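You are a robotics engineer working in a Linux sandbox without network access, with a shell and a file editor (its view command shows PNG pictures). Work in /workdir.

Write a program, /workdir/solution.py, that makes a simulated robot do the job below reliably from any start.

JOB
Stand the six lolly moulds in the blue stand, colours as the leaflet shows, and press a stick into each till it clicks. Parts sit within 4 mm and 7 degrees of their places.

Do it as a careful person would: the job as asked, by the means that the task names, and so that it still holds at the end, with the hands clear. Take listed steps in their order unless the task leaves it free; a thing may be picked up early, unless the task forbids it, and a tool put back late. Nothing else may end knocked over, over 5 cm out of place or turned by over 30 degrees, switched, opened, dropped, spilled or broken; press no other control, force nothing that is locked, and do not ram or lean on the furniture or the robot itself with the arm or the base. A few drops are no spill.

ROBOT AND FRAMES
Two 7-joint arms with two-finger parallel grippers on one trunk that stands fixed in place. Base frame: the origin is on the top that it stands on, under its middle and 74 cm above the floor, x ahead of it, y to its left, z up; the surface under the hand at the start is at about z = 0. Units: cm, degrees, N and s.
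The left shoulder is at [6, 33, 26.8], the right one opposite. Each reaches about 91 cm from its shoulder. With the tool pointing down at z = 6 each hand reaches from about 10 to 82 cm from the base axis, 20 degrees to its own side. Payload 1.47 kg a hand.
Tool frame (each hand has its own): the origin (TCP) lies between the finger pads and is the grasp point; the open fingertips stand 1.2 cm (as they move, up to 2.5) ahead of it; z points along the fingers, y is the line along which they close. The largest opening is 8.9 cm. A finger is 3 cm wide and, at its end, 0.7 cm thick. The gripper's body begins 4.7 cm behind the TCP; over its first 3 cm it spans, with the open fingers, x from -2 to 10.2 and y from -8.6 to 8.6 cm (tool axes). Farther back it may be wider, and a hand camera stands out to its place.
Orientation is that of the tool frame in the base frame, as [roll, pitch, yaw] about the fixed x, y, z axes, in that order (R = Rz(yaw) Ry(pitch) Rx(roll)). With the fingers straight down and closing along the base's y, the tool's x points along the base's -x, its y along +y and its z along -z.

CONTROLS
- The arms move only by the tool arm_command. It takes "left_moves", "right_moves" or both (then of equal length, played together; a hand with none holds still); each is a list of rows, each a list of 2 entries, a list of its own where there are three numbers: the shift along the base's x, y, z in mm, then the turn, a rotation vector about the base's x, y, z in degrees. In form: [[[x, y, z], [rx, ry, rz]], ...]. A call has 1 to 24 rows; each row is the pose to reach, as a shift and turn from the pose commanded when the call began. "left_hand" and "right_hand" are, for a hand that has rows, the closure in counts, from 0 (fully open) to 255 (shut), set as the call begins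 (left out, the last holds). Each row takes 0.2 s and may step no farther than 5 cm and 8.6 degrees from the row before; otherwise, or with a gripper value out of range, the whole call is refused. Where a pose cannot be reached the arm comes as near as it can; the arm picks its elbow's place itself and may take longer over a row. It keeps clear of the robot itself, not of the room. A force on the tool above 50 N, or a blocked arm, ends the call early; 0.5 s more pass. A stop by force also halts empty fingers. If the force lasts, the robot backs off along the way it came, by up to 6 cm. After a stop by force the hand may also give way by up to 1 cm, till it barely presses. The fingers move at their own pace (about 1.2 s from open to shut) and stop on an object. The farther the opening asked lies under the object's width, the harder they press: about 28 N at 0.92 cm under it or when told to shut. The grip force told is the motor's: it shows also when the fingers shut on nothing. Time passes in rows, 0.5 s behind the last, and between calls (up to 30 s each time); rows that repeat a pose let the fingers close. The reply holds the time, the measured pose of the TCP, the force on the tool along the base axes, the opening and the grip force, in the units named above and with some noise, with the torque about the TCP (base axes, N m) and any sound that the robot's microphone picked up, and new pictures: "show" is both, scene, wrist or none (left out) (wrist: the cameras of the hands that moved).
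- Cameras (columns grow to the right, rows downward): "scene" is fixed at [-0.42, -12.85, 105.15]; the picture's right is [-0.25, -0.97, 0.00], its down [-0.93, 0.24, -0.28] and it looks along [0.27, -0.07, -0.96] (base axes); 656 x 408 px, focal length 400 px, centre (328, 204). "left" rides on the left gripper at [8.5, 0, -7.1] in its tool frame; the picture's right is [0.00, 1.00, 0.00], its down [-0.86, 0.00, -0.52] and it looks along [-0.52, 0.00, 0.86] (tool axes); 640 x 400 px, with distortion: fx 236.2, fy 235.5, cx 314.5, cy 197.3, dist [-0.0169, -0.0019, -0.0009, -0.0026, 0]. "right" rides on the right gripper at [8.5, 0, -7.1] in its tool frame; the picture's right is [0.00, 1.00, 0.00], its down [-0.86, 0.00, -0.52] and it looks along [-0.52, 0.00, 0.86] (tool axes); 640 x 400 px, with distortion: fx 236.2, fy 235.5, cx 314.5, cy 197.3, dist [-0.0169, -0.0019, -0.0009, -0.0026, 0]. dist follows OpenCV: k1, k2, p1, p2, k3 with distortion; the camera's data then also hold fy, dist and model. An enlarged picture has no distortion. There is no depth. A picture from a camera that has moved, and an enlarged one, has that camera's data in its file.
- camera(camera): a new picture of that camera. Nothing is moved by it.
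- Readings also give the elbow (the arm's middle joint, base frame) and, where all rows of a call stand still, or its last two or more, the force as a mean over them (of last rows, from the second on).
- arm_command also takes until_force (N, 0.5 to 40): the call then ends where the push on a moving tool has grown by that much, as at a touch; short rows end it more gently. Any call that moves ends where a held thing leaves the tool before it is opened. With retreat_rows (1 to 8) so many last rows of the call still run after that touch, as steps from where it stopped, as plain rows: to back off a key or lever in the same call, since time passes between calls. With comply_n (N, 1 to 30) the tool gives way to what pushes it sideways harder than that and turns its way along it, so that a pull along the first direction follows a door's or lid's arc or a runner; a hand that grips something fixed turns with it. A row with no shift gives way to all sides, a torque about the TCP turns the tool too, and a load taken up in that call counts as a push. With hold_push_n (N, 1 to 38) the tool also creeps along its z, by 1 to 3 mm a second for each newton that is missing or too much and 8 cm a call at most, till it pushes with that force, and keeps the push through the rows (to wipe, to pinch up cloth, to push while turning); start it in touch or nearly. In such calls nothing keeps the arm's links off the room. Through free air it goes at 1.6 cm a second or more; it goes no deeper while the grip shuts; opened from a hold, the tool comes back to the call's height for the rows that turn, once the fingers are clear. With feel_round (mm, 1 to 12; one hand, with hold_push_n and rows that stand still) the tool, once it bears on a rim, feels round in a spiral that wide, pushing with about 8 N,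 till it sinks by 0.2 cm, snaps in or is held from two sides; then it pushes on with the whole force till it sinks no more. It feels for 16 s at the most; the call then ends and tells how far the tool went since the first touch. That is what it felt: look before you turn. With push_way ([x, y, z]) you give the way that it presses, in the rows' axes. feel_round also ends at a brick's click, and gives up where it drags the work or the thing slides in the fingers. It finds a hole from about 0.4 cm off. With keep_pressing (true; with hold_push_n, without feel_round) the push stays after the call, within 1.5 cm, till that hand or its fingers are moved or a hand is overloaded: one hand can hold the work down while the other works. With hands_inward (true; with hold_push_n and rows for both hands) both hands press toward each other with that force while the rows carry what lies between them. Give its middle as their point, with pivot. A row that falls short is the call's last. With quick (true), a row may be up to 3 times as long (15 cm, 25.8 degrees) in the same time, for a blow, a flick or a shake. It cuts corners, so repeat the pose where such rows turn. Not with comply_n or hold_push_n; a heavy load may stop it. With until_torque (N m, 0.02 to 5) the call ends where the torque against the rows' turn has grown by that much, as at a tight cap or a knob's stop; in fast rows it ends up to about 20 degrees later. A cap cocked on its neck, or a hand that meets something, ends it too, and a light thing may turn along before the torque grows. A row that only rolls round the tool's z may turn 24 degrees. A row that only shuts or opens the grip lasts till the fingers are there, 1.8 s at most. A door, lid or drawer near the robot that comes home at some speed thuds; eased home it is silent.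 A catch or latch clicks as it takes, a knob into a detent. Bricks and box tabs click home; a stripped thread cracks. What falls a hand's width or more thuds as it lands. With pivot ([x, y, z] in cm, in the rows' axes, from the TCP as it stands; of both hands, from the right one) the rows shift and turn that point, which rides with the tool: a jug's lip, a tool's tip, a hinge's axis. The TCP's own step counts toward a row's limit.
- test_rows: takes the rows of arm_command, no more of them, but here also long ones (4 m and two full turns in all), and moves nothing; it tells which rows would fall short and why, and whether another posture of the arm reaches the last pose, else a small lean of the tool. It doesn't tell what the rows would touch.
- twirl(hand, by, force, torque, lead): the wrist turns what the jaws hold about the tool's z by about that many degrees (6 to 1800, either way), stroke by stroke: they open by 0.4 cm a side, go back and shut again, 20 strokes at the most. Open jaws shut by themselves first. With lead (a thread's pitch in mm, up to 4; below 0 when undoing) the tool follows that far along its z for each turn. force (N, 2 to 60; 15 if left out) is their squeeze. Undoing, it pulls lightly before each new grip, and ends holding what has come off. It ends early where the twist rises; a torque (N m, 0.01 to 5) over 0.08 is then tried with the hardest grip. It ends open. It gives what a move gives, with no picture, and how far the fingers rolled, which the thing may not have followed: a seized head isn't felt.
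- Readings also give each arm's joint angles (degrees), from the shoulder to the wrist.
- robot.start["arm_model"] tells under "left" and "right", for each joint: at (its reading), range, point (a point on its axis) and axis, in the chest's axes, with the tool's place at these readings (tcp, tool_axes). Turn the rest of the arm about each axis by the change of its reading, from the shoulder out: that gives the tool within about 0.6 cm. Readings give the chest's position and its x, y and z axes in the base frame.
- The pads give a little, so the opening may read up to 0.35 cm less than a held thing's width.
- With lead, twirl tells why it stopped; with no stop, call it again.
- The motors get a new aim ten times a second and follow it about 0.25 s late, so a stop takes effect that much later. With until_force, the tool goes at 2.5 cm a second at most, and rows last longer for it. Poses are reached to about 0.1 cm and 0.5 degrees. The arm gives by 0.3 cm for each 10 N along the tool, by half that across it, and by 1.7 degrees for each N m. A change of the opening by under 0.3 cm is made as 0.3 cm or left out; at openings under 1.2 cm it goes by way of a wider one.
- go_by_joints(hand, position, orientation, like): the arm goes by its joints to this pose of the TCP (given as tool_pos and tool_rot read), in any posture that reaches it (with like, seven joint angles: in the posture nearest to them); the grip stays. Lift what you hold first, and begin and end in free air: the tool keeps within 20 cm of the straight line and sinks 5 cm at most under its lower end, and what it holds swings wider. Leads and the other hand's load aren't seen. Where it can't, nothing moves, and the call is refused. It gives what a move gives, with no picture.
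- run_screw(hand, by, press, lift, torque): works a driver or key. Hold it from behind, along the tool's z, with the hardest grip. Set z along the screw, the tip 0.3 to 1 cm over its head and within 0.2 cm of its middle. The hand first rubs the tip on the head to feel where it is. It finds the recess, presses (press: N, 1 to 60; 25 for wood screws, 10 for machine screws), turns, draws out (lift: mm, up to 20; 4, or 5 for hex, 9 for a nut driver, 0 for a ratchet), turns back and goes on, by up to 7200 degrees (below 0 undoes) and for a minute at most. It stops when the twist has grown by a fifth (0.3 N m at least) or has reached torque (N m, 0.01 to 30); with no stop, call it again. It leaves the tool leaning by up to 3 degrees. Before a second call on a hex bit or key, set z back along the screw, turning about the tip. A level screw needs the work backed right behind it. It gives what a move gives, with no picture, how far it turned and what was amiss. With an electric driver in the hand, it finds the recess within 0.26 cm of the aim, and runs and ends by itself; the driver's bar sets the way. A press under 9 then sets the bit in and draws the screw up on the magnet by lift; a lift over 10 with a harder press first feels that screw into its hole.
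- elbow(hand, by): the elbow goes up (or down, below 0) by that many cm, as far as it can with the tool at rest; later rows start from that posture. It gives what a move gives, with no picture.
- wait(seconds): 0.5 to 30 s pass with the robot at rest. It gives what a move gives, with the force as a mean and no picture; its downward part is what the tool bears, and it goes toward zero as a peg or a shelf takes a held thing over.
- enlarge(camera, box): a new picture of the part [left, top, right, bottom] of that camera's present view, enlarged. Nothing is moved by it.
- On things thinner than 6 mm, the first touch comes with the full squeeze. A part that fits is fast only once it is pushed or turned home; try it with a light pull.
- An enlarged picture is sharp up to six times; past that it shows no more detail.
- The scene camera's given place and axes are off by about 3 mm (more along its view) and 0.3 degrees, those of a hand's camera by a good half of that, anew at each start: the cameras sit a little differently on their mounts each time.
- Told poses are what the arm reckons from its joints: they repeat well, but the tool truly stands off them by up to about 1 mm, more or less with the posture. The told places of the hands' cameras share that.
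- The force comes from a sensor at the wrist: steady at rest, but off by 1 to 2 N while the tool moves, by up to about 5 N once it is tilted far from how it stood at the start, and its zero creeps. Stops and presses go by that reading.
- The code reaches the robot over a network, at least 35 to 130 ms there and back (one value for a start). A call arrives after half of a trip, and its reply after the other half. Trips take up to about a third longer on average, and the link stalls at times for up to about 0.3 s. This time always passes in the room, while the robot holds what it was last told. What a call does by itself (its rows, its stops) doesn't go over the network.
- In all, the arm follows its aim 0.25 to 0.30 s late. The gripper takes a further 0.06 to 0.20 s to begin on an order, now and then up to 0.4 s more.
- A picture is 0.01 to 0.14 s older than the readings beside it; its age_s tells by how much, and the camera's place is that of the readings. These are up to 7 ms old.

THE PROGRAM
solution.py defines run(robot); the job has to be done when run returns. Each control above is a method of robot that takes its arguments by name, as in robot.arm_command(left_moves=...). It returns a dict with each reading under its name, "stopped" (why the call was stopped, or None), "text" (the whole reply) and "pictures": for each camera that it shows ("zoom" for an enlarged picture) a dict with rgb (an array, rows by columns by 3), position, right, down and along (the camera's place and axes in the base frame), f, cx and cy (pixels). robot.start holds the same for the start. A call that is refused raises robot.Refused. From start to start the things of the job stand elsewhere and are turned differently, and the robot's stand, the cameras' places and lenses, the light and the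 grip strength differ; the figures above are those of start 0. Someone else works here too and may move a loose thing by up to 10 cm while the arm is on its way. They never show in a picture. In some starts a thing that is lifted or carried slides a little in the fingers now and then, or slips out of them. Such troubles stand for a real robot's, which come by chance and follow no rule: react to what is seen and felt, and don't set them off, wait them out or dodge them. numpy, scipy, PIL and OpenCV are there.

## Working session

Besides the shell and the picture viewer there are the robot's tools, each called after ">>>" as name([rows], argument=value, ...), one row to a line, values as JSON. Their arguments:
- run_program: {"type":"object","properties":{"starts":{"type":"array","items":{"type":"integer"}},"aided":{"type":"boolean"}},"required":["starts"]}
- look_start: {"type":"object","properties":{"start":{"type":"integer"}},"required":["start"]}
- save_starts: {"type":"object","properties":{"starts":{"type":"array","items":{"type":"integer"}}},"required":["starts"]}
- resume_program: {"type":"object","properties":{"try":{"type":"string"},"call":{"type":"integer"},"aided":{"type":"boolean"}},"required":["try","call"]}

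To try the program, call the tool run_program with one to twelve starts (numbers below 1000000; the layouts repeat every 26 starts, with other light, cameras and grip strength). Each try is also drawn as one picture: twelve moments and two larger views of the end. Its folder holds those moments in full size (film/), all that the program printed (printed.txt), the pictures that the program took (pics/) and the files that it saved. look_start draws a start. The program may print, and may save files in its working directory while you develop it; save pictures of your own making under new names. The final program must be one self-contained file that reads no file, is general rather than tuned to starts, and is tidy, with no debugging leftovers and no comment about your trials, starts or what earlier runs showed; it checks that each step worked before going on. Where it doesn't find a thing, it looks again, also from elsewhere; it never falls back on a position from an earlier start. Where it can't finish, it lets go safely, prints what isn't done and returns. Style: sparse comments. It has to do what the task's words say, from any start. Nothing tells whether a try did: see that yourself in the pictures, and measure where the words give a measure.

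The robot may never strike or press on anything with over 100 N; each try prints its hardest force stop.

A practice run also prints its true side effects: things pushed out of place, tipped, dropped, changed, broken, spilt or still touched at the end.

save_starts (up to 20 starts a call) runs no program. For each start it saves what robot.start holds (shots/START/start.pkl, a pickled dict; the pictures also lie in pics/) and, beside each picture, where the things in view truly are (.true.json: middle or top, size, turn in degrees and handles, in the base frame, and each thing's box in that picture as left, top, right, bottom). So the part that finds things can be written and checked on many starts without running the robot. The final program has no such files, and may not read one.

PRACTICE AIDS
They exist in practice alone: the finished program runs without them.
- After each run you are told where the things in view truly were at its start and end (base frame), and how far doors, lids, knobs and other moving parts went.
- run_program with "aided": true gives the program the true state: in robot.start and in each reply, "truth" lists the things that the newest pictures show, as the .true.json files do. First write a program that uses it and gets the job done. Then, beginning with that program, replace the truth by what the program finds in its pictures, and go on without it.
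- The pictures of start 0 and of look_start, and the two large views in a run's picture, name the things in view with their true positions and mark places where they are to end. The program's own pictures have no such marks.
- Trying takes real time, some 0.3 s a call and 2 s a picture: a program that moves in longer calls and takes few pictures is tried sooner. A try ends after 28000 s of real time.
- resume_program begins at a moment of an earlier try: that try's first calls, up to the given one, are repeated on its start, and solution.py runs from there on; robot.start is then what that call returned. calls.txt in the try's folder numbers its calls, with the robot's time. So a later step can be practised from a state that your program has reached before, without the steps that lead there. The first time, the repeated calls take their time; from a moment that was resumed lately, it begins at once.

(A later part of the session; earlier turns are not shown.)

>>> run_program(starts=[412,413,414,415,416,417,418,419,420,421,422,423])

```text
start 412: the program ran to its end; ended at 803 s after 418 calls; force stops 0; side effects: none; picture: runs/045_start412/film.png
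truly, at the start (base frame, cm): lolly stand middle [37.8, -29.0, 1.8], turned -90.0 degrees; carrot lolly mould middle [42.1, -3.6, 4.5], turned 176.0 degrees; mango lolly mould middle [25.5, -18.4, 4.0], turned -140.0 degrees; berry lolly mould middle [40.8, 6.0, 4.5], turned -90.0 degrees; carrot lolly mould middle [27.6, -7.0, 4.5], turned -16.0 degrees; mango lolly mould middle [19.5, 1.1, 4.0], turned 94.0 degrees; berry lolly mould middle [35.3, -3.7, 4.5], turned 154.0 degrees; lolly stick middle [36.7, -47.4, 2.5], turned 139.0 degrees; lolly stick middle [42.6, -54.2, 2.5], turned 80.0 degrees; lolly stick middle [37.2, -65.1, 2.6], turned -143.0 degrees; lolly stick middle [43.8, -45.4, 2.7], turned -180.0 degrees; lolly stick middle [26.0, -54.1, 2.7], turned -91.0 degrees; lolly stick middle [30.8, -64.0, 6.0], turned -90.0 degrees; white mould tray middle [35.8, -1.5, 0.7], turned -90.0 degrees; smoothie lollies leaflet middle [60.1, -22.1, 13.3], turned -90.0 degrees; white stick tray middle [35.8, -56.5, 3.1], turned -90.0 degrees
truly, at the end (base frame, cm): lolly stand middle [37.8, -29.1, 1.8], turned -90.0 degrees; carrot lolly mould middle [41.5, -21.8, 4.8], turned 90.0 degrees; mango lolly mould middle [34.2, -29.0, 4.8], turned -90.0 degrees; berry lolly mould middle [34.2, -36.2, 4.8], turned -89.0 degrees; carrot lolly mould middle [34.3, -21.8, 4.8], turned -90.0 degrees; mango lolly mould middle [41.5, -29.1, 4.8], turned 90.0 degrees; berry lolly mould middle [41.4, -36.2, 4.8], turned 90.0 degrees; lolly stick middle [41.4, -36.2, 7.9], turned -89.0 degrees; lolly stick middle [34.2, -29.0, 7.9], turned 90.0 degrees; lolly stick middle [34.2, -36.2, 7.9], turned -89.0 degrees; lolly stick middle [34.3, -21.8, 7.9], turned 90.0 degrees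; lolly stick middle [41.5, -29.1, 7.9], turned 90.0 degrees; lolly stick middle [41.5, -21.8, 7.9], turned -89.0 degrees; white stick tray middle [35.8, -56.5, 3.1], turned -90.0 degrees
Setback: the stick has left the hand.

start 413: the program ran to its end; ended at 772 s after 393 calls; force stops 0; side effects: none; picture: runs/045_start413/film.png
truly, at the start (base frame, cm): lolly stand middle [34.5, -27.6, 1.8], turned 13.0 degrees; carrot lolly mould middle [40.8, -1.5, 4.5], turned -90.0 degrees; mango lolly mould middle [44.0, -8.2, 4.5], turned 65.0 degrees; berry lolly mould middle [44.0, 5.7, 4.5], turned -163.0 degrees; carrot lolly mould middle [34.5, -5.4, 4.5], turned -88.0 degrees; mango lolly mould middle [29.1, 2.6, 4.5], turned 25.0 degrees; berry lolly mould middle [19.4, 1.5, 4.0], turned -108.0 degrees; lolly stick middle [28.5, -60.1, 2.6], turned -7.0 degrees; lolly stick middle [37.8, -55.3, 2.6], turned -176.0 degrees; lolly stick middle [40.8, -64.0, 6.0], turned -90.0 degrees; lolly stick middle [34.1, -47.3, 2.6], turned 71.0 degrees; lolly stick middle [21.9, -52.2, 2.1], turned -11.0 degrees; lolly stick middle [33.0, -67.6, 2.7], turned 0.0 degrees; white mould tray middle [35.8, -1.5, 0.7], turned -90.0 degrees; white stick tray middle [35.8, -56.5, 3.1], turned -90.0 degrees; smoothie lollies leaflet middle [59.2, -29.7, 13.3], turned -87.0 degrees
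truly, at the end (base frame, cm): lolly stand middle [34.5, -27.6, 1.8], turned 13.0 degrees; carrot lolly mould middle [42.4, -29.5, 4.8], turned -167.0 degrees; mango lolly mould middle [33.7, -24.2, 4.8], turned 13.0 degrees; berry lolly mould middle [28.4, -32.7, 4.8], turned -167.0 degrees; carrot lolly mould middle [40.8, -22.5, 4.8], turned -166.0 degrees; mango lolly mould middle [35.4, -31.2, 4.8], turned 13.0 degrees; berry lolly mould middle [26.7, -25.6, 4.8], turned -167.0 degrees; lolly stick middle [26.7, -25.6, 7.9], turned 12.0 degrees; lolly stick middle [33.7, -24.2, 7.9], turned -167.0 degrees; lolly stick middle [42.4, -29.5, 7.9], turned 12.0 degrees; lolly stick middle [28.4, -32.7, 7.9], turned 13.0 degrees; lolly stick middle [40.8, -22.5, 7.9], turned -166.0 degrees; lolly stick middle [35.4, -31.2, 7.9], turned -166.0 degrees; white stick tray middle [35.8, -56.5, 3.1], turned -90.0 degrees
Setback: the stick has left the hand.

start 414: the program ran to its end; ended at 608 s after 326 calls; force stops 0; side effects: none; picture: runs/045_start414/film.png
truly, at the start (base frame, cm): lolly stand middle [36.2, -28.8, 1.8], turned -126.0 degrees; carrot lolly mould middle [39.7, -4.7, 4.5], turned 109.0 degrees; mango lolly mould middle [40.2, -11.5, 4.5], turned 8.0 degrees; berry lolly mould middle [44.3, 3.8, 4.5], turned -119.0 degrees; carrot lolly mould middle [33.5, -9.7, 4.5], turned 101.0 degrees; mango lolly mould middle [34.7, 4.6, 4.5], turned -156.0 degrees; berry lolly mould middle [20.0, -8.6, 4.0], turned -22.0 degrees; lolly stick middle [40.6, -49.2, 6.0], turned -87.0 degrees; lolly stick middle [40.9, -56.7, 6.0], turned -87.0 degrees; lolly stick middle [41.3, -64.2, 6.0], turned -87.0 degrees; lolly stick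 middle [34.2, -52.9, 2.6], turned 102.0 degrees; lolly stick middle [29.9, -61.8, 2.5], turned -105.0 degrees; lolly stick middle [22.9, -53.9, 2.1], turned -105.0 degrees; white mould tray middle [35.8, -1.5, 0.7], turned -90.0 degrees; smoothie lollies leaflet middle [61.1, -26.2, 13.3], turned -91.0 degrees; white stick tray middle [35.9, -56.9, 3.1], turned -87.0 degrees
truly, at the end (base frame, cm): lolly stand middle [36.1, -29.0, 1.8], turned -126.0 degrees; carrot lolly mould middle [43.3, -25.3, 4.8], turned 54.0 degrees; mango lolly mould middle [39.0, -31.2, 4.8], turned 54.0 degrees; berry lolly mould middle [34.8, -36.9, 4.8], turned -126.0 degrees; carrot lolly mould middle [37.4, -21.1, 4.8], turned 54.0 degrees; mango lolly mould middle [33.2, -26.8, 4.8], turned -126.0 degrees; berry lolly mould middle [29.0, -32.6, 4.8], turned 54.0 degrees; lolly stick middle [39.0, -31.2, 7.9], turned -125.0 degrees; lolly stick middle [34.8, -36.9, 7.9], turned -126.0 degrees; lolly stick middle [43.3, -25.3, 7.9], turned 54.0 degrees; lolly stick middle [37.4, -21.1, 7.9], turned -127.0 degrees; lolly stick middle [29.0, -32.6, 7.9], turned -126.0 degrees; lolly stick middle [33.2, -26.8, 7.9], turned 54.0 degrees; white stick tray middle [35.9, -57.0, 3.1], turned -87.0 degrees

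start 415: the program ran to its end; ended at 764 s after 384 calls; force stops 0; side effects: none; picture: runs/045_start415/film.png
truly, at the start (base frame, cm): lolly stand middle [37.7, -28.6, 1.8], turned -87.0 degrees; carrot lolly mould middle [40.0, -2.2, 4.5], turned 177.0 degrees; mango lolly mould middle [40.8, -9.0, 4.5], turned -90.0 degrees; berry lolly mould middle [40.8, 6.0, 4.5], turned -90.0 degrees; carrot lolly mould middle [30.1, -2.8, 4.5], turned -46.0 degrees; mango lolly mould middle [20.5, 5.8, 4.0], turned 17.0 degrees; berry lolly mould middle [20.1, -9.6, 4.0], turned 47.0 degrees; lolly stick middle [21.8, -49.8, 1.8], turned 62.0 degrees; lolly stick middle [40.7, -53.5, 2.6], turned -126.0 degrees; lolly stick middle [36.5, -63.9, 2.6], turned -50.0 degrees; lolly stick middle [33.4, -46.5, 2.6], turned 47.0 degrees; lolly stick middle [34.3, -57.3, 2.6], turned 10.0 degrees; lolly stick middle [26.9, -64.6, 2.6], turned 52.0 degrees; white mould tray middle [35.8, -1.5, 0.7], turned -90.0 degrees; white stick tray middle [35.8, -56.5, 3.1], turned -90.0 degrees; smoothie lollies leaflet middle [61.9, -25.9, 13.3], turned -90.0 degrees
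truly, at the end (base frame, cm): lolly stand middle [37.7, -28.6, 1.8], turned -87.0 degrees; carrot lolly mould middle [33.8, -21.7, 4.8], turned 93.0 degrees; mango lolly mould middle [41.3, -28.3, 4.8], turned -87.0 degrees; berry lolly mould middle [41.7, -35.6, 4.8], turned -87.0 degrees; carrot lolly mould middle [41.0, -21.2, 4.8], turned -87.0 degrees; mango lolly mould middle [34.2, -28.8, 4.8], turned 93.0 degrees; berry lolly mould middle [34.5, -36.0, 4.8], turned 93.0 degrees; lolly stick middle [41.3, -28.3, 7.9], turned 93.0 degrees; lolly stick middle [34.5, -36.0, 7.9], turned 93.0 degrees; lolly stick middle [33.8, -21.7, 7.9], turned 93.0 degrees; lolly stick middle [34.2, -28.8, 7.9], turned 93.0 degrees; lolly stick middle [41.7, -35.6, 7.9], turned 93.0 degrees; lolly stick middle [41.0, -21.2, 7.9], turned 93.0 degrees; white stick tray middle [35.7, -56.5, 3.1], turned -90.0 degrees

start 416: the program ran to its end; ended at 665 s after 343 calls; force stops 0; side effects: none; picture: runs/045_start416/film.png
truly, at the start (base frame, cm): lolly stand middle [27.8, -29.0, 1.8], turned -90.0 degrees; carrot lolly mould middle [32.2, -3.3, 4.5], turned -91.0 degrees; mango lolly mould middle [32.0, -10.8, 4.5], turned -91.0 degrees; berry lolly mould middle [32.3, 4.2, 4.5], turned -91.0 degrees; carrot lolly mould middle [11.7, 3.8, 4.0], turned 87.0 degrees; mango lolly mould middle [10.2, -5.4, 4.0], turned -54.0 degrees; berry lolly mould middle [21.0, 6.2, 4.5], turned -42.0 degrees; lolly stick middle [29.4, -47.9, 2.6], turned -100.0 degrees; lolly stick middle [25.9, -54.6, 2.6], turned 168.0 degrees; lolly stick middle [27.9, -64.9, 6.0], turned -102.0 degrees; lolly stick middle [11.1, -51.1, 2.1], turned -93.0 degrees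; lolly stick middle [19.7, -55.6, 6.0], turned -102.0 degrees; lolly stick middle [18.1, -62.9, 6.0], turned -102.0 degrees; white stick tray middle [24.6, -56.6, 3.1], turned -102.0 degrees; smoothie lollies leaflet middle [50.3, -26.3, 13.3], turned -90.0 degrees; white mould tray middle [27.2, -3.3, 0.7], turned -91.0 degrees
truly, at the end (base frame, cm): lolly stand middle [27.8, -29.0, 1.8], turned -90.0 degrees; carrot lolly mould middle [31.5, -21.8, 4.8], turned -90.0 degrees; mango lolly mould middle [24.2, -29.0, 4.8], turned -90.0 degrees; berry lolly mould middle [31.5, -36.1, 4.8], turned -90.0 degrees; carrot lolly mould middle [24.3, -21.8, 4.8], turned 90.0 degrees; mango lolly mould middle [31.5, -28.9, 4.8], turned -90.0 degrees; berry lolly mould middle [24.2, -36.1, 4.8], turned -90.0 degrees; lolly stick middle [24.3, -21.8, 7.9], turned 90.0 degrees; lolly stick middle [24.2, -29.0, 7.9], turned -90.0 degrees; lolly stick middle [31.5, -21.8, 7.9], turned -90.0 degrees; lolly stick middle [24.2, -36.1, 7.9], turned -90.0 degrees; lolly stick middle [31.5, -36.1, 7.9], turned -90.0 degrees; lolly stick middle [31.5, -28.9, 7.9], turned -90.0 degrees; white stick tray middle [24.5, -56.6, 3.1], turned -102.0 degrees

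start 417: the program ran to its end; ended at 1286 s after 674 calls; force stops 0; side effects: none; picture: runs/045_start417/film.png
truly, at the start (base frame, cm): lolly stand middle [35.3, -30.3, 1.8], turned 28.0 degrees; carrot lolly mould middle [43.8, -1.9, 4.5], turned 92.0 degrees; mango lolly mould middle [40.4, -10.7, 4.5], turned -95.0 degrees; berry lolly mould middle [44.0, 6.1, 4.5], turned -100.0 degrees; carrot lolly mould middle [35.5, -6.8, 4.5], turned -125.0 degrees; mango lolly mould middle [37.3, 5.3, 4.5], turned -31.0 degrees; berry lolly mould middle [27.8, -2.9, 4.5], turned 42.0 degrees; lolly stick middle [42.1, -46.1, 2.6], turned -164.0 degrees; lolly stick middle [29.6, -67.0, 2.6], turned 14.0 degrees; lolly stick middle [37.5, -63.6, 2.6], turned -49.0 degrees; lolly stick middle [33.6, -48.0, 2.6], turned 45.0 degrees; lolly stick middle [30.8, -56.5, 6.0], turned -90.0 degrees; lolly stick middle [22.8, -46.5, 2.1], turned -116.0 degrees; white mould tray middle [36.0, -2.9, 0.7], turned -95.0 degrees; smoothie lollies leaflet middle [60.9, -29.0, 13.3], turned -92.0 degrees; white stick tray middle [35.8, -56.5, 3.1], turned -90.0 degrees
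truly, at the end (base frame, cm): lolly stand middle [35.3, -30.3, 1.8], turned 28.0 degrees; carrot lolly mould middle [40.0, -23.6, 4.8], turned -152.0 degrees; mango lolly mould middle [33.6, -27.1, 4.8], turned -151.0 degrees; berry lolly mould middle [30.7, -36.8, 4.8], turned -152.0 degrees; carrot lolly mould middle [43.4, -30.0, 4.8], turned -152.0 degrees; mango lolly mould middle [37.0, -33.4, 4.8], turned 28.0 degrees; berry lolly mould middle [27.2, -30.5, 4.8], turned 28.0 degrees; lolly stick middle [37.0, -33.4, 7.9], turned 27.0 degrees; lolly stick middle [30.7, -36.8, 7.9], turned -152.0 degrees; lolly stick middle [27.2, -30.5, 7.9], turned 28.0 degrees; lolly stick middle [33.6, -27.1, 7.9], turned -152.0 degrees; lolly stick middle [43.4, -30.0, 7.9], turned 28.0 degrees; lolly stick middle [40.0, -23.6, 7.9], turned -152.0 degrees; white stick tray middle [35.9, -56.0, 3.1], turned -90.0 degrees
Setback: the mould has left the hand.
Setback: the stick has left the hand.
Setback: the stick has left the hand.
Setback: the stick no longer lies as it did.
Setback: the stick no longer lies as it did.

start 418: the program ran to its end; ended at 623 s after 325 calls; force stops 0; side effects: none; picture: runs/045_start418/film.png
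truly, at the start (base frame, cm): lolly stand middle [40.6, -20.5, 1.8], turned -144.0 degrees; carrot lolly mould middle [27.7, 2.8, 4.5], turned 139.0 degrees; mango lolly mould middle [22.1, -16.2, 4.0], turned 130.0 degrees; berry lolly mould middle [19.8, 14.7, 4.5], turned -65.0 degrees; carrot lolly mould middle [15.6, 8.6, 4.5], turned -49.0 degrees; mango lolly mould middle [9.8, 2.5, 4.5], turned 66.0 degrees; berry lolly mould middle [21.3, 0.7, 4.5], turned 77.0 degrees; lolly stick middle [56.4, -27.0, 6.0], turned -45.0 degrees; lolly stick middle [57.7, -35.5, 2.6], turned -164.0 degrees; lolly stick middle [67.0, -37.6, 6.0], turned -45.0 degrees; lolly stick middle [41.6, -38.3, 2.1], turned -85.0 degrees; lolly stick middle [52.8, -41.3, 2.5], turned -106.0 degrees; lolly stick middle [60.0, -44.7, 6.0], turned -45.0 degrees; smoothie lollies leaflet middle [60.2, -0.9, 13.3], turned -42.0 degrees; white stick tray middle [58.2, -35.9, 3.1], turned -45.0 degrees; white mould tray middle [19.5, 4.5, 0.7], turned -45.0 degrees
truly, at the end (base frame, cm): lolly stand middle [40.6, -20.5, 1.8], turned -144.0 degrees; carrot lolly mould middle [32.6, -21.9, 4.8], turned -145.0 degrees; mango lolly mould middle [38.5, -17.6, 4.8], turned -144.0 degrees; berry lolly mould middle [48.5, -19.2, 4.8], turned -144.0 degrees; carrot lolly mould middle [36.9, -27.7, 4.8], turned -144.0 degrees; mango lolly mould middle [42.8, -23.4, 4.8], turned 36.0 degrees; berry lolly mould middle [44.3, -13.4, 4.8], turned 36.0 degrees; lolly stick middle [32.6, -21.9, 7.9], turned 35.0 degrees; lolly stick middle [42.8, -23.4, 7.9], turned 36.0 degrees; lolly stick middle [44.3, -13.4, 7.9], turned 36.0 degrees; lolly stick middle [36.9, -27.7, 7.9], turned 36.0 degrees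; lolly stick middle [48.5, -19.2, 7.9], turned 36.0 degrees; lolly stick middle [38.5, -17.6, 7.9], turned 37.0 degrees

start 419: the program ran to its end; ended at 1100 s after 569 calls; force stops 0; side effects: none; picture: runs/045_start419/film.png
truly, at the start (base frame, cm): lolly stand middle [37.4, -27.5, 1.8], turned -7.0 degrees; carrot lolly mould middle [42.5, -0.1, 4.5], turned -94.0 degrees; mango lolly mould middle [41.9, -7.6, 4.5], turned -94.0 degrees; berry lolly mould middle [43.1, 7.4, 4.5], turned -94.0 degrees; carrot lolly mould middle [20.8, -8.1, 4.0], turned -83.0 degrees; mango lolly mould middle [29.3, -6.1, 4.5], turned -126.0 degrees; berry lolly mould middle [36.8, -0.6, 4.5], turned -76.0 degrees; lolly stick middle [19.6, -53.4, 2.1], turned -41.0 degrees; lolly stick middle [34.9, -58.8, 2.6], turned 9.0 degrees; lolly stick middle [34.6, -64.0, 3.8], turned 96.0 degrees; lolly stick middle [28.4, -49.9, 6.0], turned -86.0 degrees; lolly stick middle [29.0, -57.4, 6.0], turned -86.0 degrees; lolly stick middle [34.9, -47.4, 2.6], turned -83.0 degrees; white mould tray middle [37.6, 0.3, 0.7], turned -94.0 degrees; smoothie lollies leaflet middle [61.6, -31.7, 13.3], turned -92.0 degrees; white stick tray middle [34.0, -57.0, 3.1], turned -86.0 degrees
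truly, at the end (base frame, cm): lolly stand middle [37.3, -27.5, 1.8], turned -7.0 degrees; carrot lolly mould middle [29.8, -30.2, 4.8], turned 173.0 degrees; mango lolly mould middle [36.9, -31.1, 4.8], turned 173.0 degrees; berry lolly mould middle [44.0, -32.0, 4.8], turned -8.0 degrees; carrot lolly mould middle [30.7, -23.0, 4.8], turned -7.0 degrees; mango lolly mould middle [37.8, -23.9, 4.8], turned 172.0 degrees; berry lolly mould middle [44.9, -24.8, 4.8], turned 173.0 degrees; lolly stick middle [44.0, -32.0, 7.9], turned -7.0 degrees; lolly stick middle [36.9, -31.1, 7.9], turned 173.0 degrees; lolly stick middle [29.8, -30.2, 7.9], turned -7.0 degrees; lolly stick middle [37.8, -23.9, 7.9], turned -7.0 degrees; lolly stick middle [30.7, -23.0, 7.9], turned -7.0 degrees; lolly stick middle [44.9, -24.8, 7.9], turned -7.0 degrees; white stick tray middle [34.0, -57.0, 3.1], turned -86.0 degrees
Setback: the mould has left the hand.
Setback: the stick has left the hand.
Setback: the stick has left the hand.

start 420: the program ran to its end; ended at 696 s after 364 calls; force stops 0; side effects: none; picture: runs/045_start420/film.png
truly, at the start (base frame, cm): lolly stand middle [32.1, -22.5, 1.8], turned -85.0 degrees; carrot lolly mould middle [36.7, 4.1, 4.5], turned 164.0 degrees; mango lolly mould middle [39.0, -4.4, 4.5], turned -92.0 degrees; berry lolly mould middle [39.0, 10.4, 4.5], turned 156.0 degrees; carrot lolly mould middle [16.6, 6.8, 4.0], turned 47.0 degrees; mango lolly mould middle [18.1, -0.7, 4.0], turned -99.0 degrees; berry lolly mould middle [27.1, -0.1, 4.5], turned 48.0 degrees; lolly stick middle [38.5, -40.6, 2.6], turned 7.0 degrees; lolly stick middle [33.8, -48.8, 2.6], turned 179.0 degrees; lolly stick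 middle [36.0, -59.2, 6.0], turned -92.0 degrees; lolly stick middle [18.7, -46.7, 1.8], turned 85.0 degrees; lolly stick middle [26.3, -51.4, 6.0], turned -92.0 degrees; lolly stick middle [28.7, -56.3, 2.6], turned 168.0 degrees; smoothie lollies leaflet middle [56.6, -24.9, 13.3], turned -92.0 degrees; white mould tray middle [30.8, 3.5, 0.7], turned -90.0 degrees; white stick tray middle [31.2, -51.6, 3.1], turned -92.0 degrees
truly, at the end (base frame, cm): lolly stand middle [32.1, -22.5, 1.8], turned -85.0 degrees; carrot lolly mould middle [35.2, -15.0, 4.8], turned 95.0 degrees; mango lolly mould middle [35.8, -22.2, 4.8], turned -85.0 degrees; berry lolly mould middle [36.3, -29.3, 4.8], turned 95.0 degrees; carrot lolly mould middle [28.0, -15.7, 4.8], turned 95.0 degrees; mango lolly mould middle [28.5, -22.8, 4.8], turned -86.0 degrees; berry lolly mould middle [29.1, -30.0, 4.8], turned 95.0 degrees; lolly stick middle [36.3, -29.3, 7.9], turned 95.0 degrees; lolly stick middle [28.0, -15.7, 7.9], turned 95.0 degrees; lolly stick middle [35.2, -15.0, 7.9], turned -85.0 degrees; lolly stick middle [29.1, -30.0, 7.9], turned 95.0 degrees; lolly stick middle [35.8, -22.2, 7.9], turned -85.0 degrees; lolly stick middle [28.5, -22.8, 7.9], turned 95.0 degrees; white stick tray middle [31.3, -51.6, 3.1], turned -92.0 degrees

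start 421: the program ran to its end; ended at 995 s after 510 calls; force stops 0; side effects: none; picture: runs/045_start421/film.png
truly, at the start (base frame, cm): lolly stand middle [36.8, -28.7, 1.8], turned -90.0 degrees; carrot lolly mould middle [40.8, -1.5, 4.5], turned -90.0 degrees; mango lolly mould middle [43.6, -10.5, 4.5], turned 128.0 degrees; berry lolly mould middle [40.8, 6.0, 4.5], turned -90.0 degrees; carrot lolly mould middle [35.5, -2.3, 4.5], turned 90.0 degrees; mango lolly mould middle [28.7, 2.1, 4.5], turned -178.0 degrees; berry lolly mould middle [20.4, -0.4, 4.0], turned 103.0 degrees; lolly stick middle [37.0, -54.2, 2.6], turned -180.0 degrees; lolly stick middle [36.5, -66.2, 2.6], turned -98.0 degrees; lolly stick middle [32.5, -46.3, 2.6], turned 177.0 degrees; lolly stick middle [27.3, -49.5, 2.5], turned -141.0 degrees; lolly stick middle [28.3, -59.5, 2.6], turned -2.0 degrees; lolly stick middle [29.2, -63.9, 6.0], turned -93.0 degrees; white mould tray middle [35.8, -1.5, 0.7], turned -90.0 degrees; smoothie lollies leaflet middle [60.2, -29.2, 13.3], turned -93.0 degrees; white stick tray middle [34.6, -56.7, 3.1], turned -93.0 degrees
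truly, at the end (base frame, cm): lolly stand middle [36.8, -28.7, 1.8], turned -90.0 degrees; carrot lolly mould middle [33.2, -21.6, 4.8], turned -90.0 degrees; mango lolly mould middle [33.2, -28.7, 4.8], turned 91.0 degrees; berry lolly mould middle [40.5, -35.8, 4.8], turned -90.0 degrees; carrot lolly mould middle [40.4, -21.5, 4.8], turned 91.0 degrees; mango lolly mould middle [40.4, -28.7, 4.8], turned -90.0 degrees; berry lolly mould middle [33.2, -35.9, 4.8], turned 91.0 degrees; lolly stick middle [33.2, -28.7, 7.9], turned 91.0 degrees; lolly stick middle [40.5, -35.8, 7.9], turned -89.0 degrees; lolly stick middle [33.2, -21.6, 7.9], turned 91.0 degrees; lolly stick middle [33.2, -35.9, 7.9], turned 91.0 degrees; lolly stick middle [40.4, -28.7, 7.9], turned -88.0 degrees; lolly stick middle [40.4, -21.5, 7.9], turned -89.0 degrees; white stick tray middle [34.5, -56.9, 3.1], turned -92.0 degrees
Setback: the stick has left the hand.
Setback: stopped in row 1 (left hand): the held thing left the tool; the commanded pose is now the measured one.

start 422: the program ran to its end; ended at 785 s after 413 calls; force stops 0; side effects: none; picture: runs/045_start422/film.png
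truly, at the start (base frame, cm): lolly stand middle [36.9, -30.1, 1.8], turned -91.0 degrees; carrot lolly mould middle [26.5, -18.0, 4.0], turned 90.0 degrees; mango lolly mould middle [40.3, -1.0, 4.5], turned -175.0 degrees; berry lolly mould middle [40.0, 6.8, 4.5], turned -67.0 degrees; carrot lolly mould middle [22.5, 3.3, 4.0], turned -122.0 degrees; mango lolly mould middle [32.7, -1.0, 4.5], turned 42.0 degrees; berry lolly mould middle [27.9, -7.2, 4.5], turned 178.0 degrees; lolly stick middle [41.4, -49.3, 6.0], turned -93.0 degrees; lolly stick middle [35.6, -57.6, 2.6], turned -32.0 degrees; lolly stick middle [40.6, -64.3, 6.0], turned -93.0 degrees; lolly stick middle [23.8, -47.8, 1.8], turned 85.0 degrees; lolly stick middle [34.0, -51.1, 2.6], turned -11.0 degrees; lolly stick middle [26.3, -62.2, 2.8], turned -83.0 degrees; white mould tray middle [35.8, -1.5, 0.7], turned -90.0 degrees; smoothie lollies leaflet middle [61.1, -25.7, 13.3], turned -89.0 degrees; white stick tray middle [36.0, -56.5, 3.1], turned -93.0 degrees
truly, at the end (base frame, cm): lolly stand middle [36.9, -30.2, 1.8], turned -91.0 degrees; carrot lolly mould middle [33.5, -22.9, 4.8], turned 89.0 degrees; mango lolly mould middle [40.5, -30.2, 4.8], turned -91.0 degrees; berry lolly mould middle [40.4, -37.4, 4.8], turned -91.0 degrees; carrot lolly mould middle [40.7, -23.0, 4.8], turned -91.0 degrees; mango lolly mould middle [33.2, -30.0, 4.8], turned 89.0 degrees; berry lolly mould middle [33.1, -37.3, 4.8], turned -92.0 degrees; lolly stick middle [40.5, -30.2, 7.9], turned -91.0 degrees; lolly stick middle [33.2, -30.0, 7.9], turned 89.0 degrees; lolly stick middle [40.7, -23.0, 7.9], turned -91.0 degrees; lolly stick middle [33.5, -22.9, 7.9], turned 90.0 degrees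; lolly stick middle [33.1, -37.3, 7.9], turned 89.0 degrees; lolly stick middle [40.4, -37.4, 7.9], turned 89.0 degrees; white stick tray middle [36.0, -56.5, 3.1], turned -93.0 degrees
Setback: the mould has left the hand.
Setback: the stick has left the hand.

start 423: the program ran to its end; ended at 762 s after 386 calls; force stops 0; side effects: none; picture: runs/045_start423/film.png
truly, at the start (base frame, cm): lolly stand middle [35.1, -27.5, 1.8], turned -85.0 degrees; carrot lolly mould middle [40.8, -1.5, 4.5], turned -90.0 degrees; mango lolly mould middle [43.4, -11.6, 4.5], turned -19.0 degrees; berry lolly mould middle [40.8, 6.0, 4.5], turned -90.0 degrees; carrot lolly mould middle [20.2, -9.6, 4.0], turned -70.0 degrees; mango lolly mould middle [26.9, -4.4, 4.5], turned 102.0 degrees; berry lolly mould middle [34.2, -2.4, 4.5], turned 36.0 degrees; lolly stick middle [36.0, -48.4, 2.6], turned -24.0 degrees; lolly stick middle [33.6, -65.6, 2.6], turned 116.0 degrees; lolly stick middle [42.5, -63.3, 6.0], turned -119.0 degrees; lolly stick middle [29.1, -45.4, 2.7], turned 179.0 degrees; lolly stick middle [13.4, -54.5, 2.8], turned 178.0 degrees; lolly stick middle [42.5, -45.4, 2.7], turned -176.0 degrees; white mould tray middle [35.8, -1.5, 0.7], turned -90.0 degrees; white stick tray middle [35.8, -56.5, 3.1], turned -90.0 degrees; smoothie lollies leaflet middle [61.3, -23.6, 13.3], turned -88.0 degrees
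truly, at the end (base frame, cm): lolly stand middle [35.2, -27.5, 1.8], turned -85.0 degrees; carrot lolly mould middle [31.0, -20.6, 4.8], turned -85.0 degrees; mango lolly mould middle [31.6, -27.8, 4.8], turned -85.0 degrees; berry lolly mould middle [32.2, -35.0, 4.8], turned -85.0 degrees; carrot lolly mould middle [38.2, -20.1, 4.8], turned -85.0 degrees; mango lolly mould middle [38.8, -27.3, 4.8], turned 95.0 degrees; berry lolly mould middle [39.4, -34.4, 4.8], turned 95.0 degrees; lolly stick middle [31.6, -27.8, 7.9], turned 96.0 degrees; lolly stick middle [39.4, -34.4, 7.9], turned 95.0 degrees; lolly stick middle [38.2, -20.1, 7.9], turned -86.0 degrees; lolly stick middle [32.2, -35.0, 7.9], turned -85.0 degrees; lolly stick middle [31.0, -20.6, 7.9], turned -84.0 degrees; lolly stick middle [38.8, -27.3, 7.9], turned -86.0 degrees; white stick tray middle [35.8, -56.5, 3.1], turned -90.0 degrees
```

View /workdir/runs/045_start421/film.png

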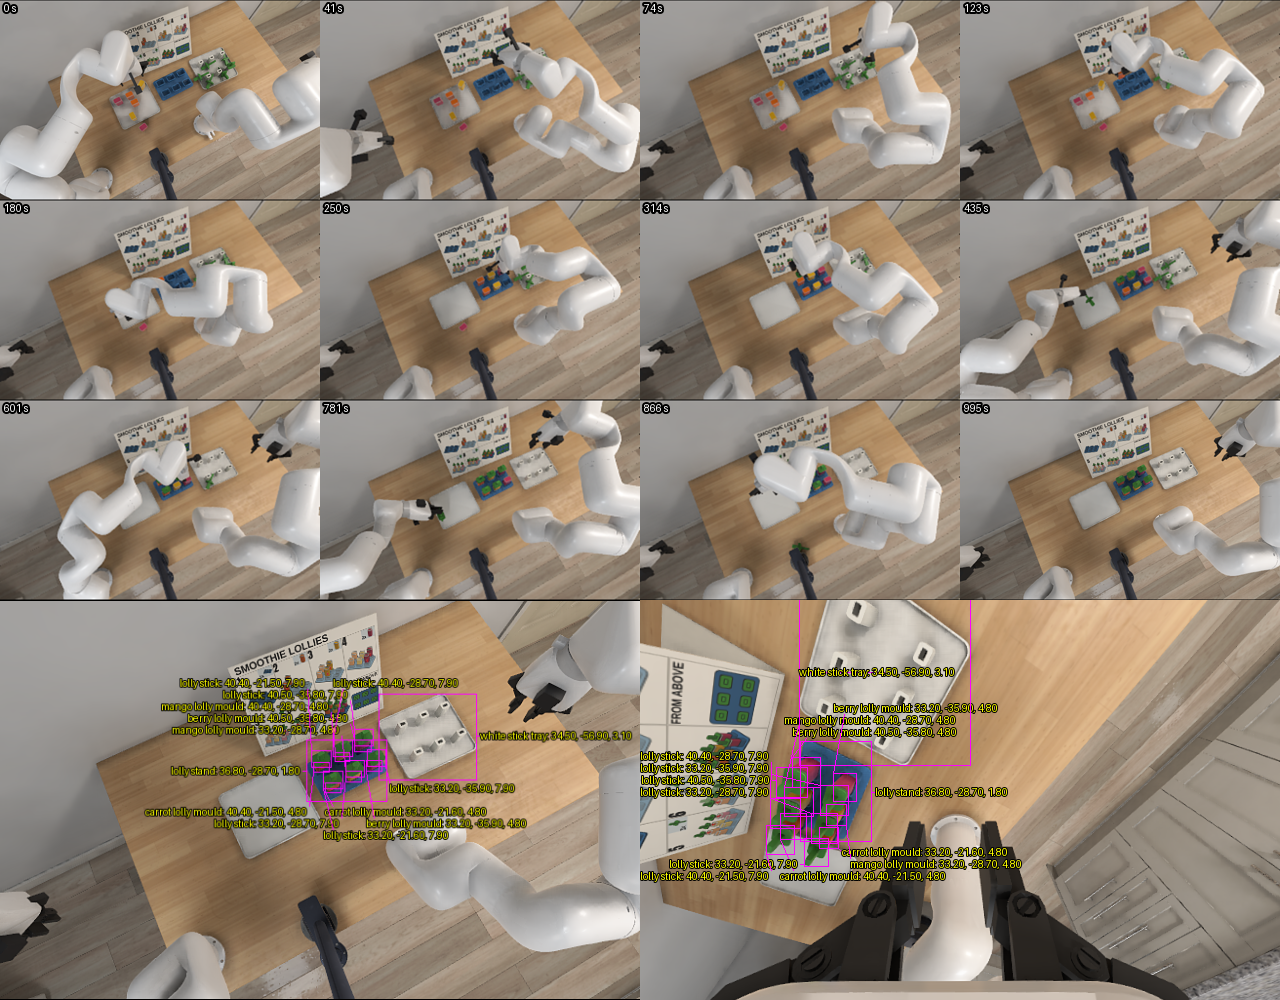

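```bash
cd /workdir && cmp solution.py runs/045_start423/solution.py && echo same-as-run && grep -c -i -E "truth|sabot|debug|pickle|open\(" solution.py; grep -E "^(import|from) " solution.py | tr '\n' ';'; echo; grep -c -E "left the (hand|tool)" runs/045_*/printed.txt | sed 's/runs.045_start//; s/.printed.txt//' | tr '\n' ' '
```

```text
same-as-run
0
import copy;import heapq;import itertools;import re;from collections import Counter;from contextlib import suppress;from dataclasses import dataclass, replace;from functools import cache;import cv2;import numpy as np;from numpy.linalg import inv, norm;from scipy import ndimage;from scipy.spatial.transform import Rotation;
412:1 413:1 414:0 415:0 416:0 417:3 418:0 419:3 420:0 421:2 422:2 423:0 
```

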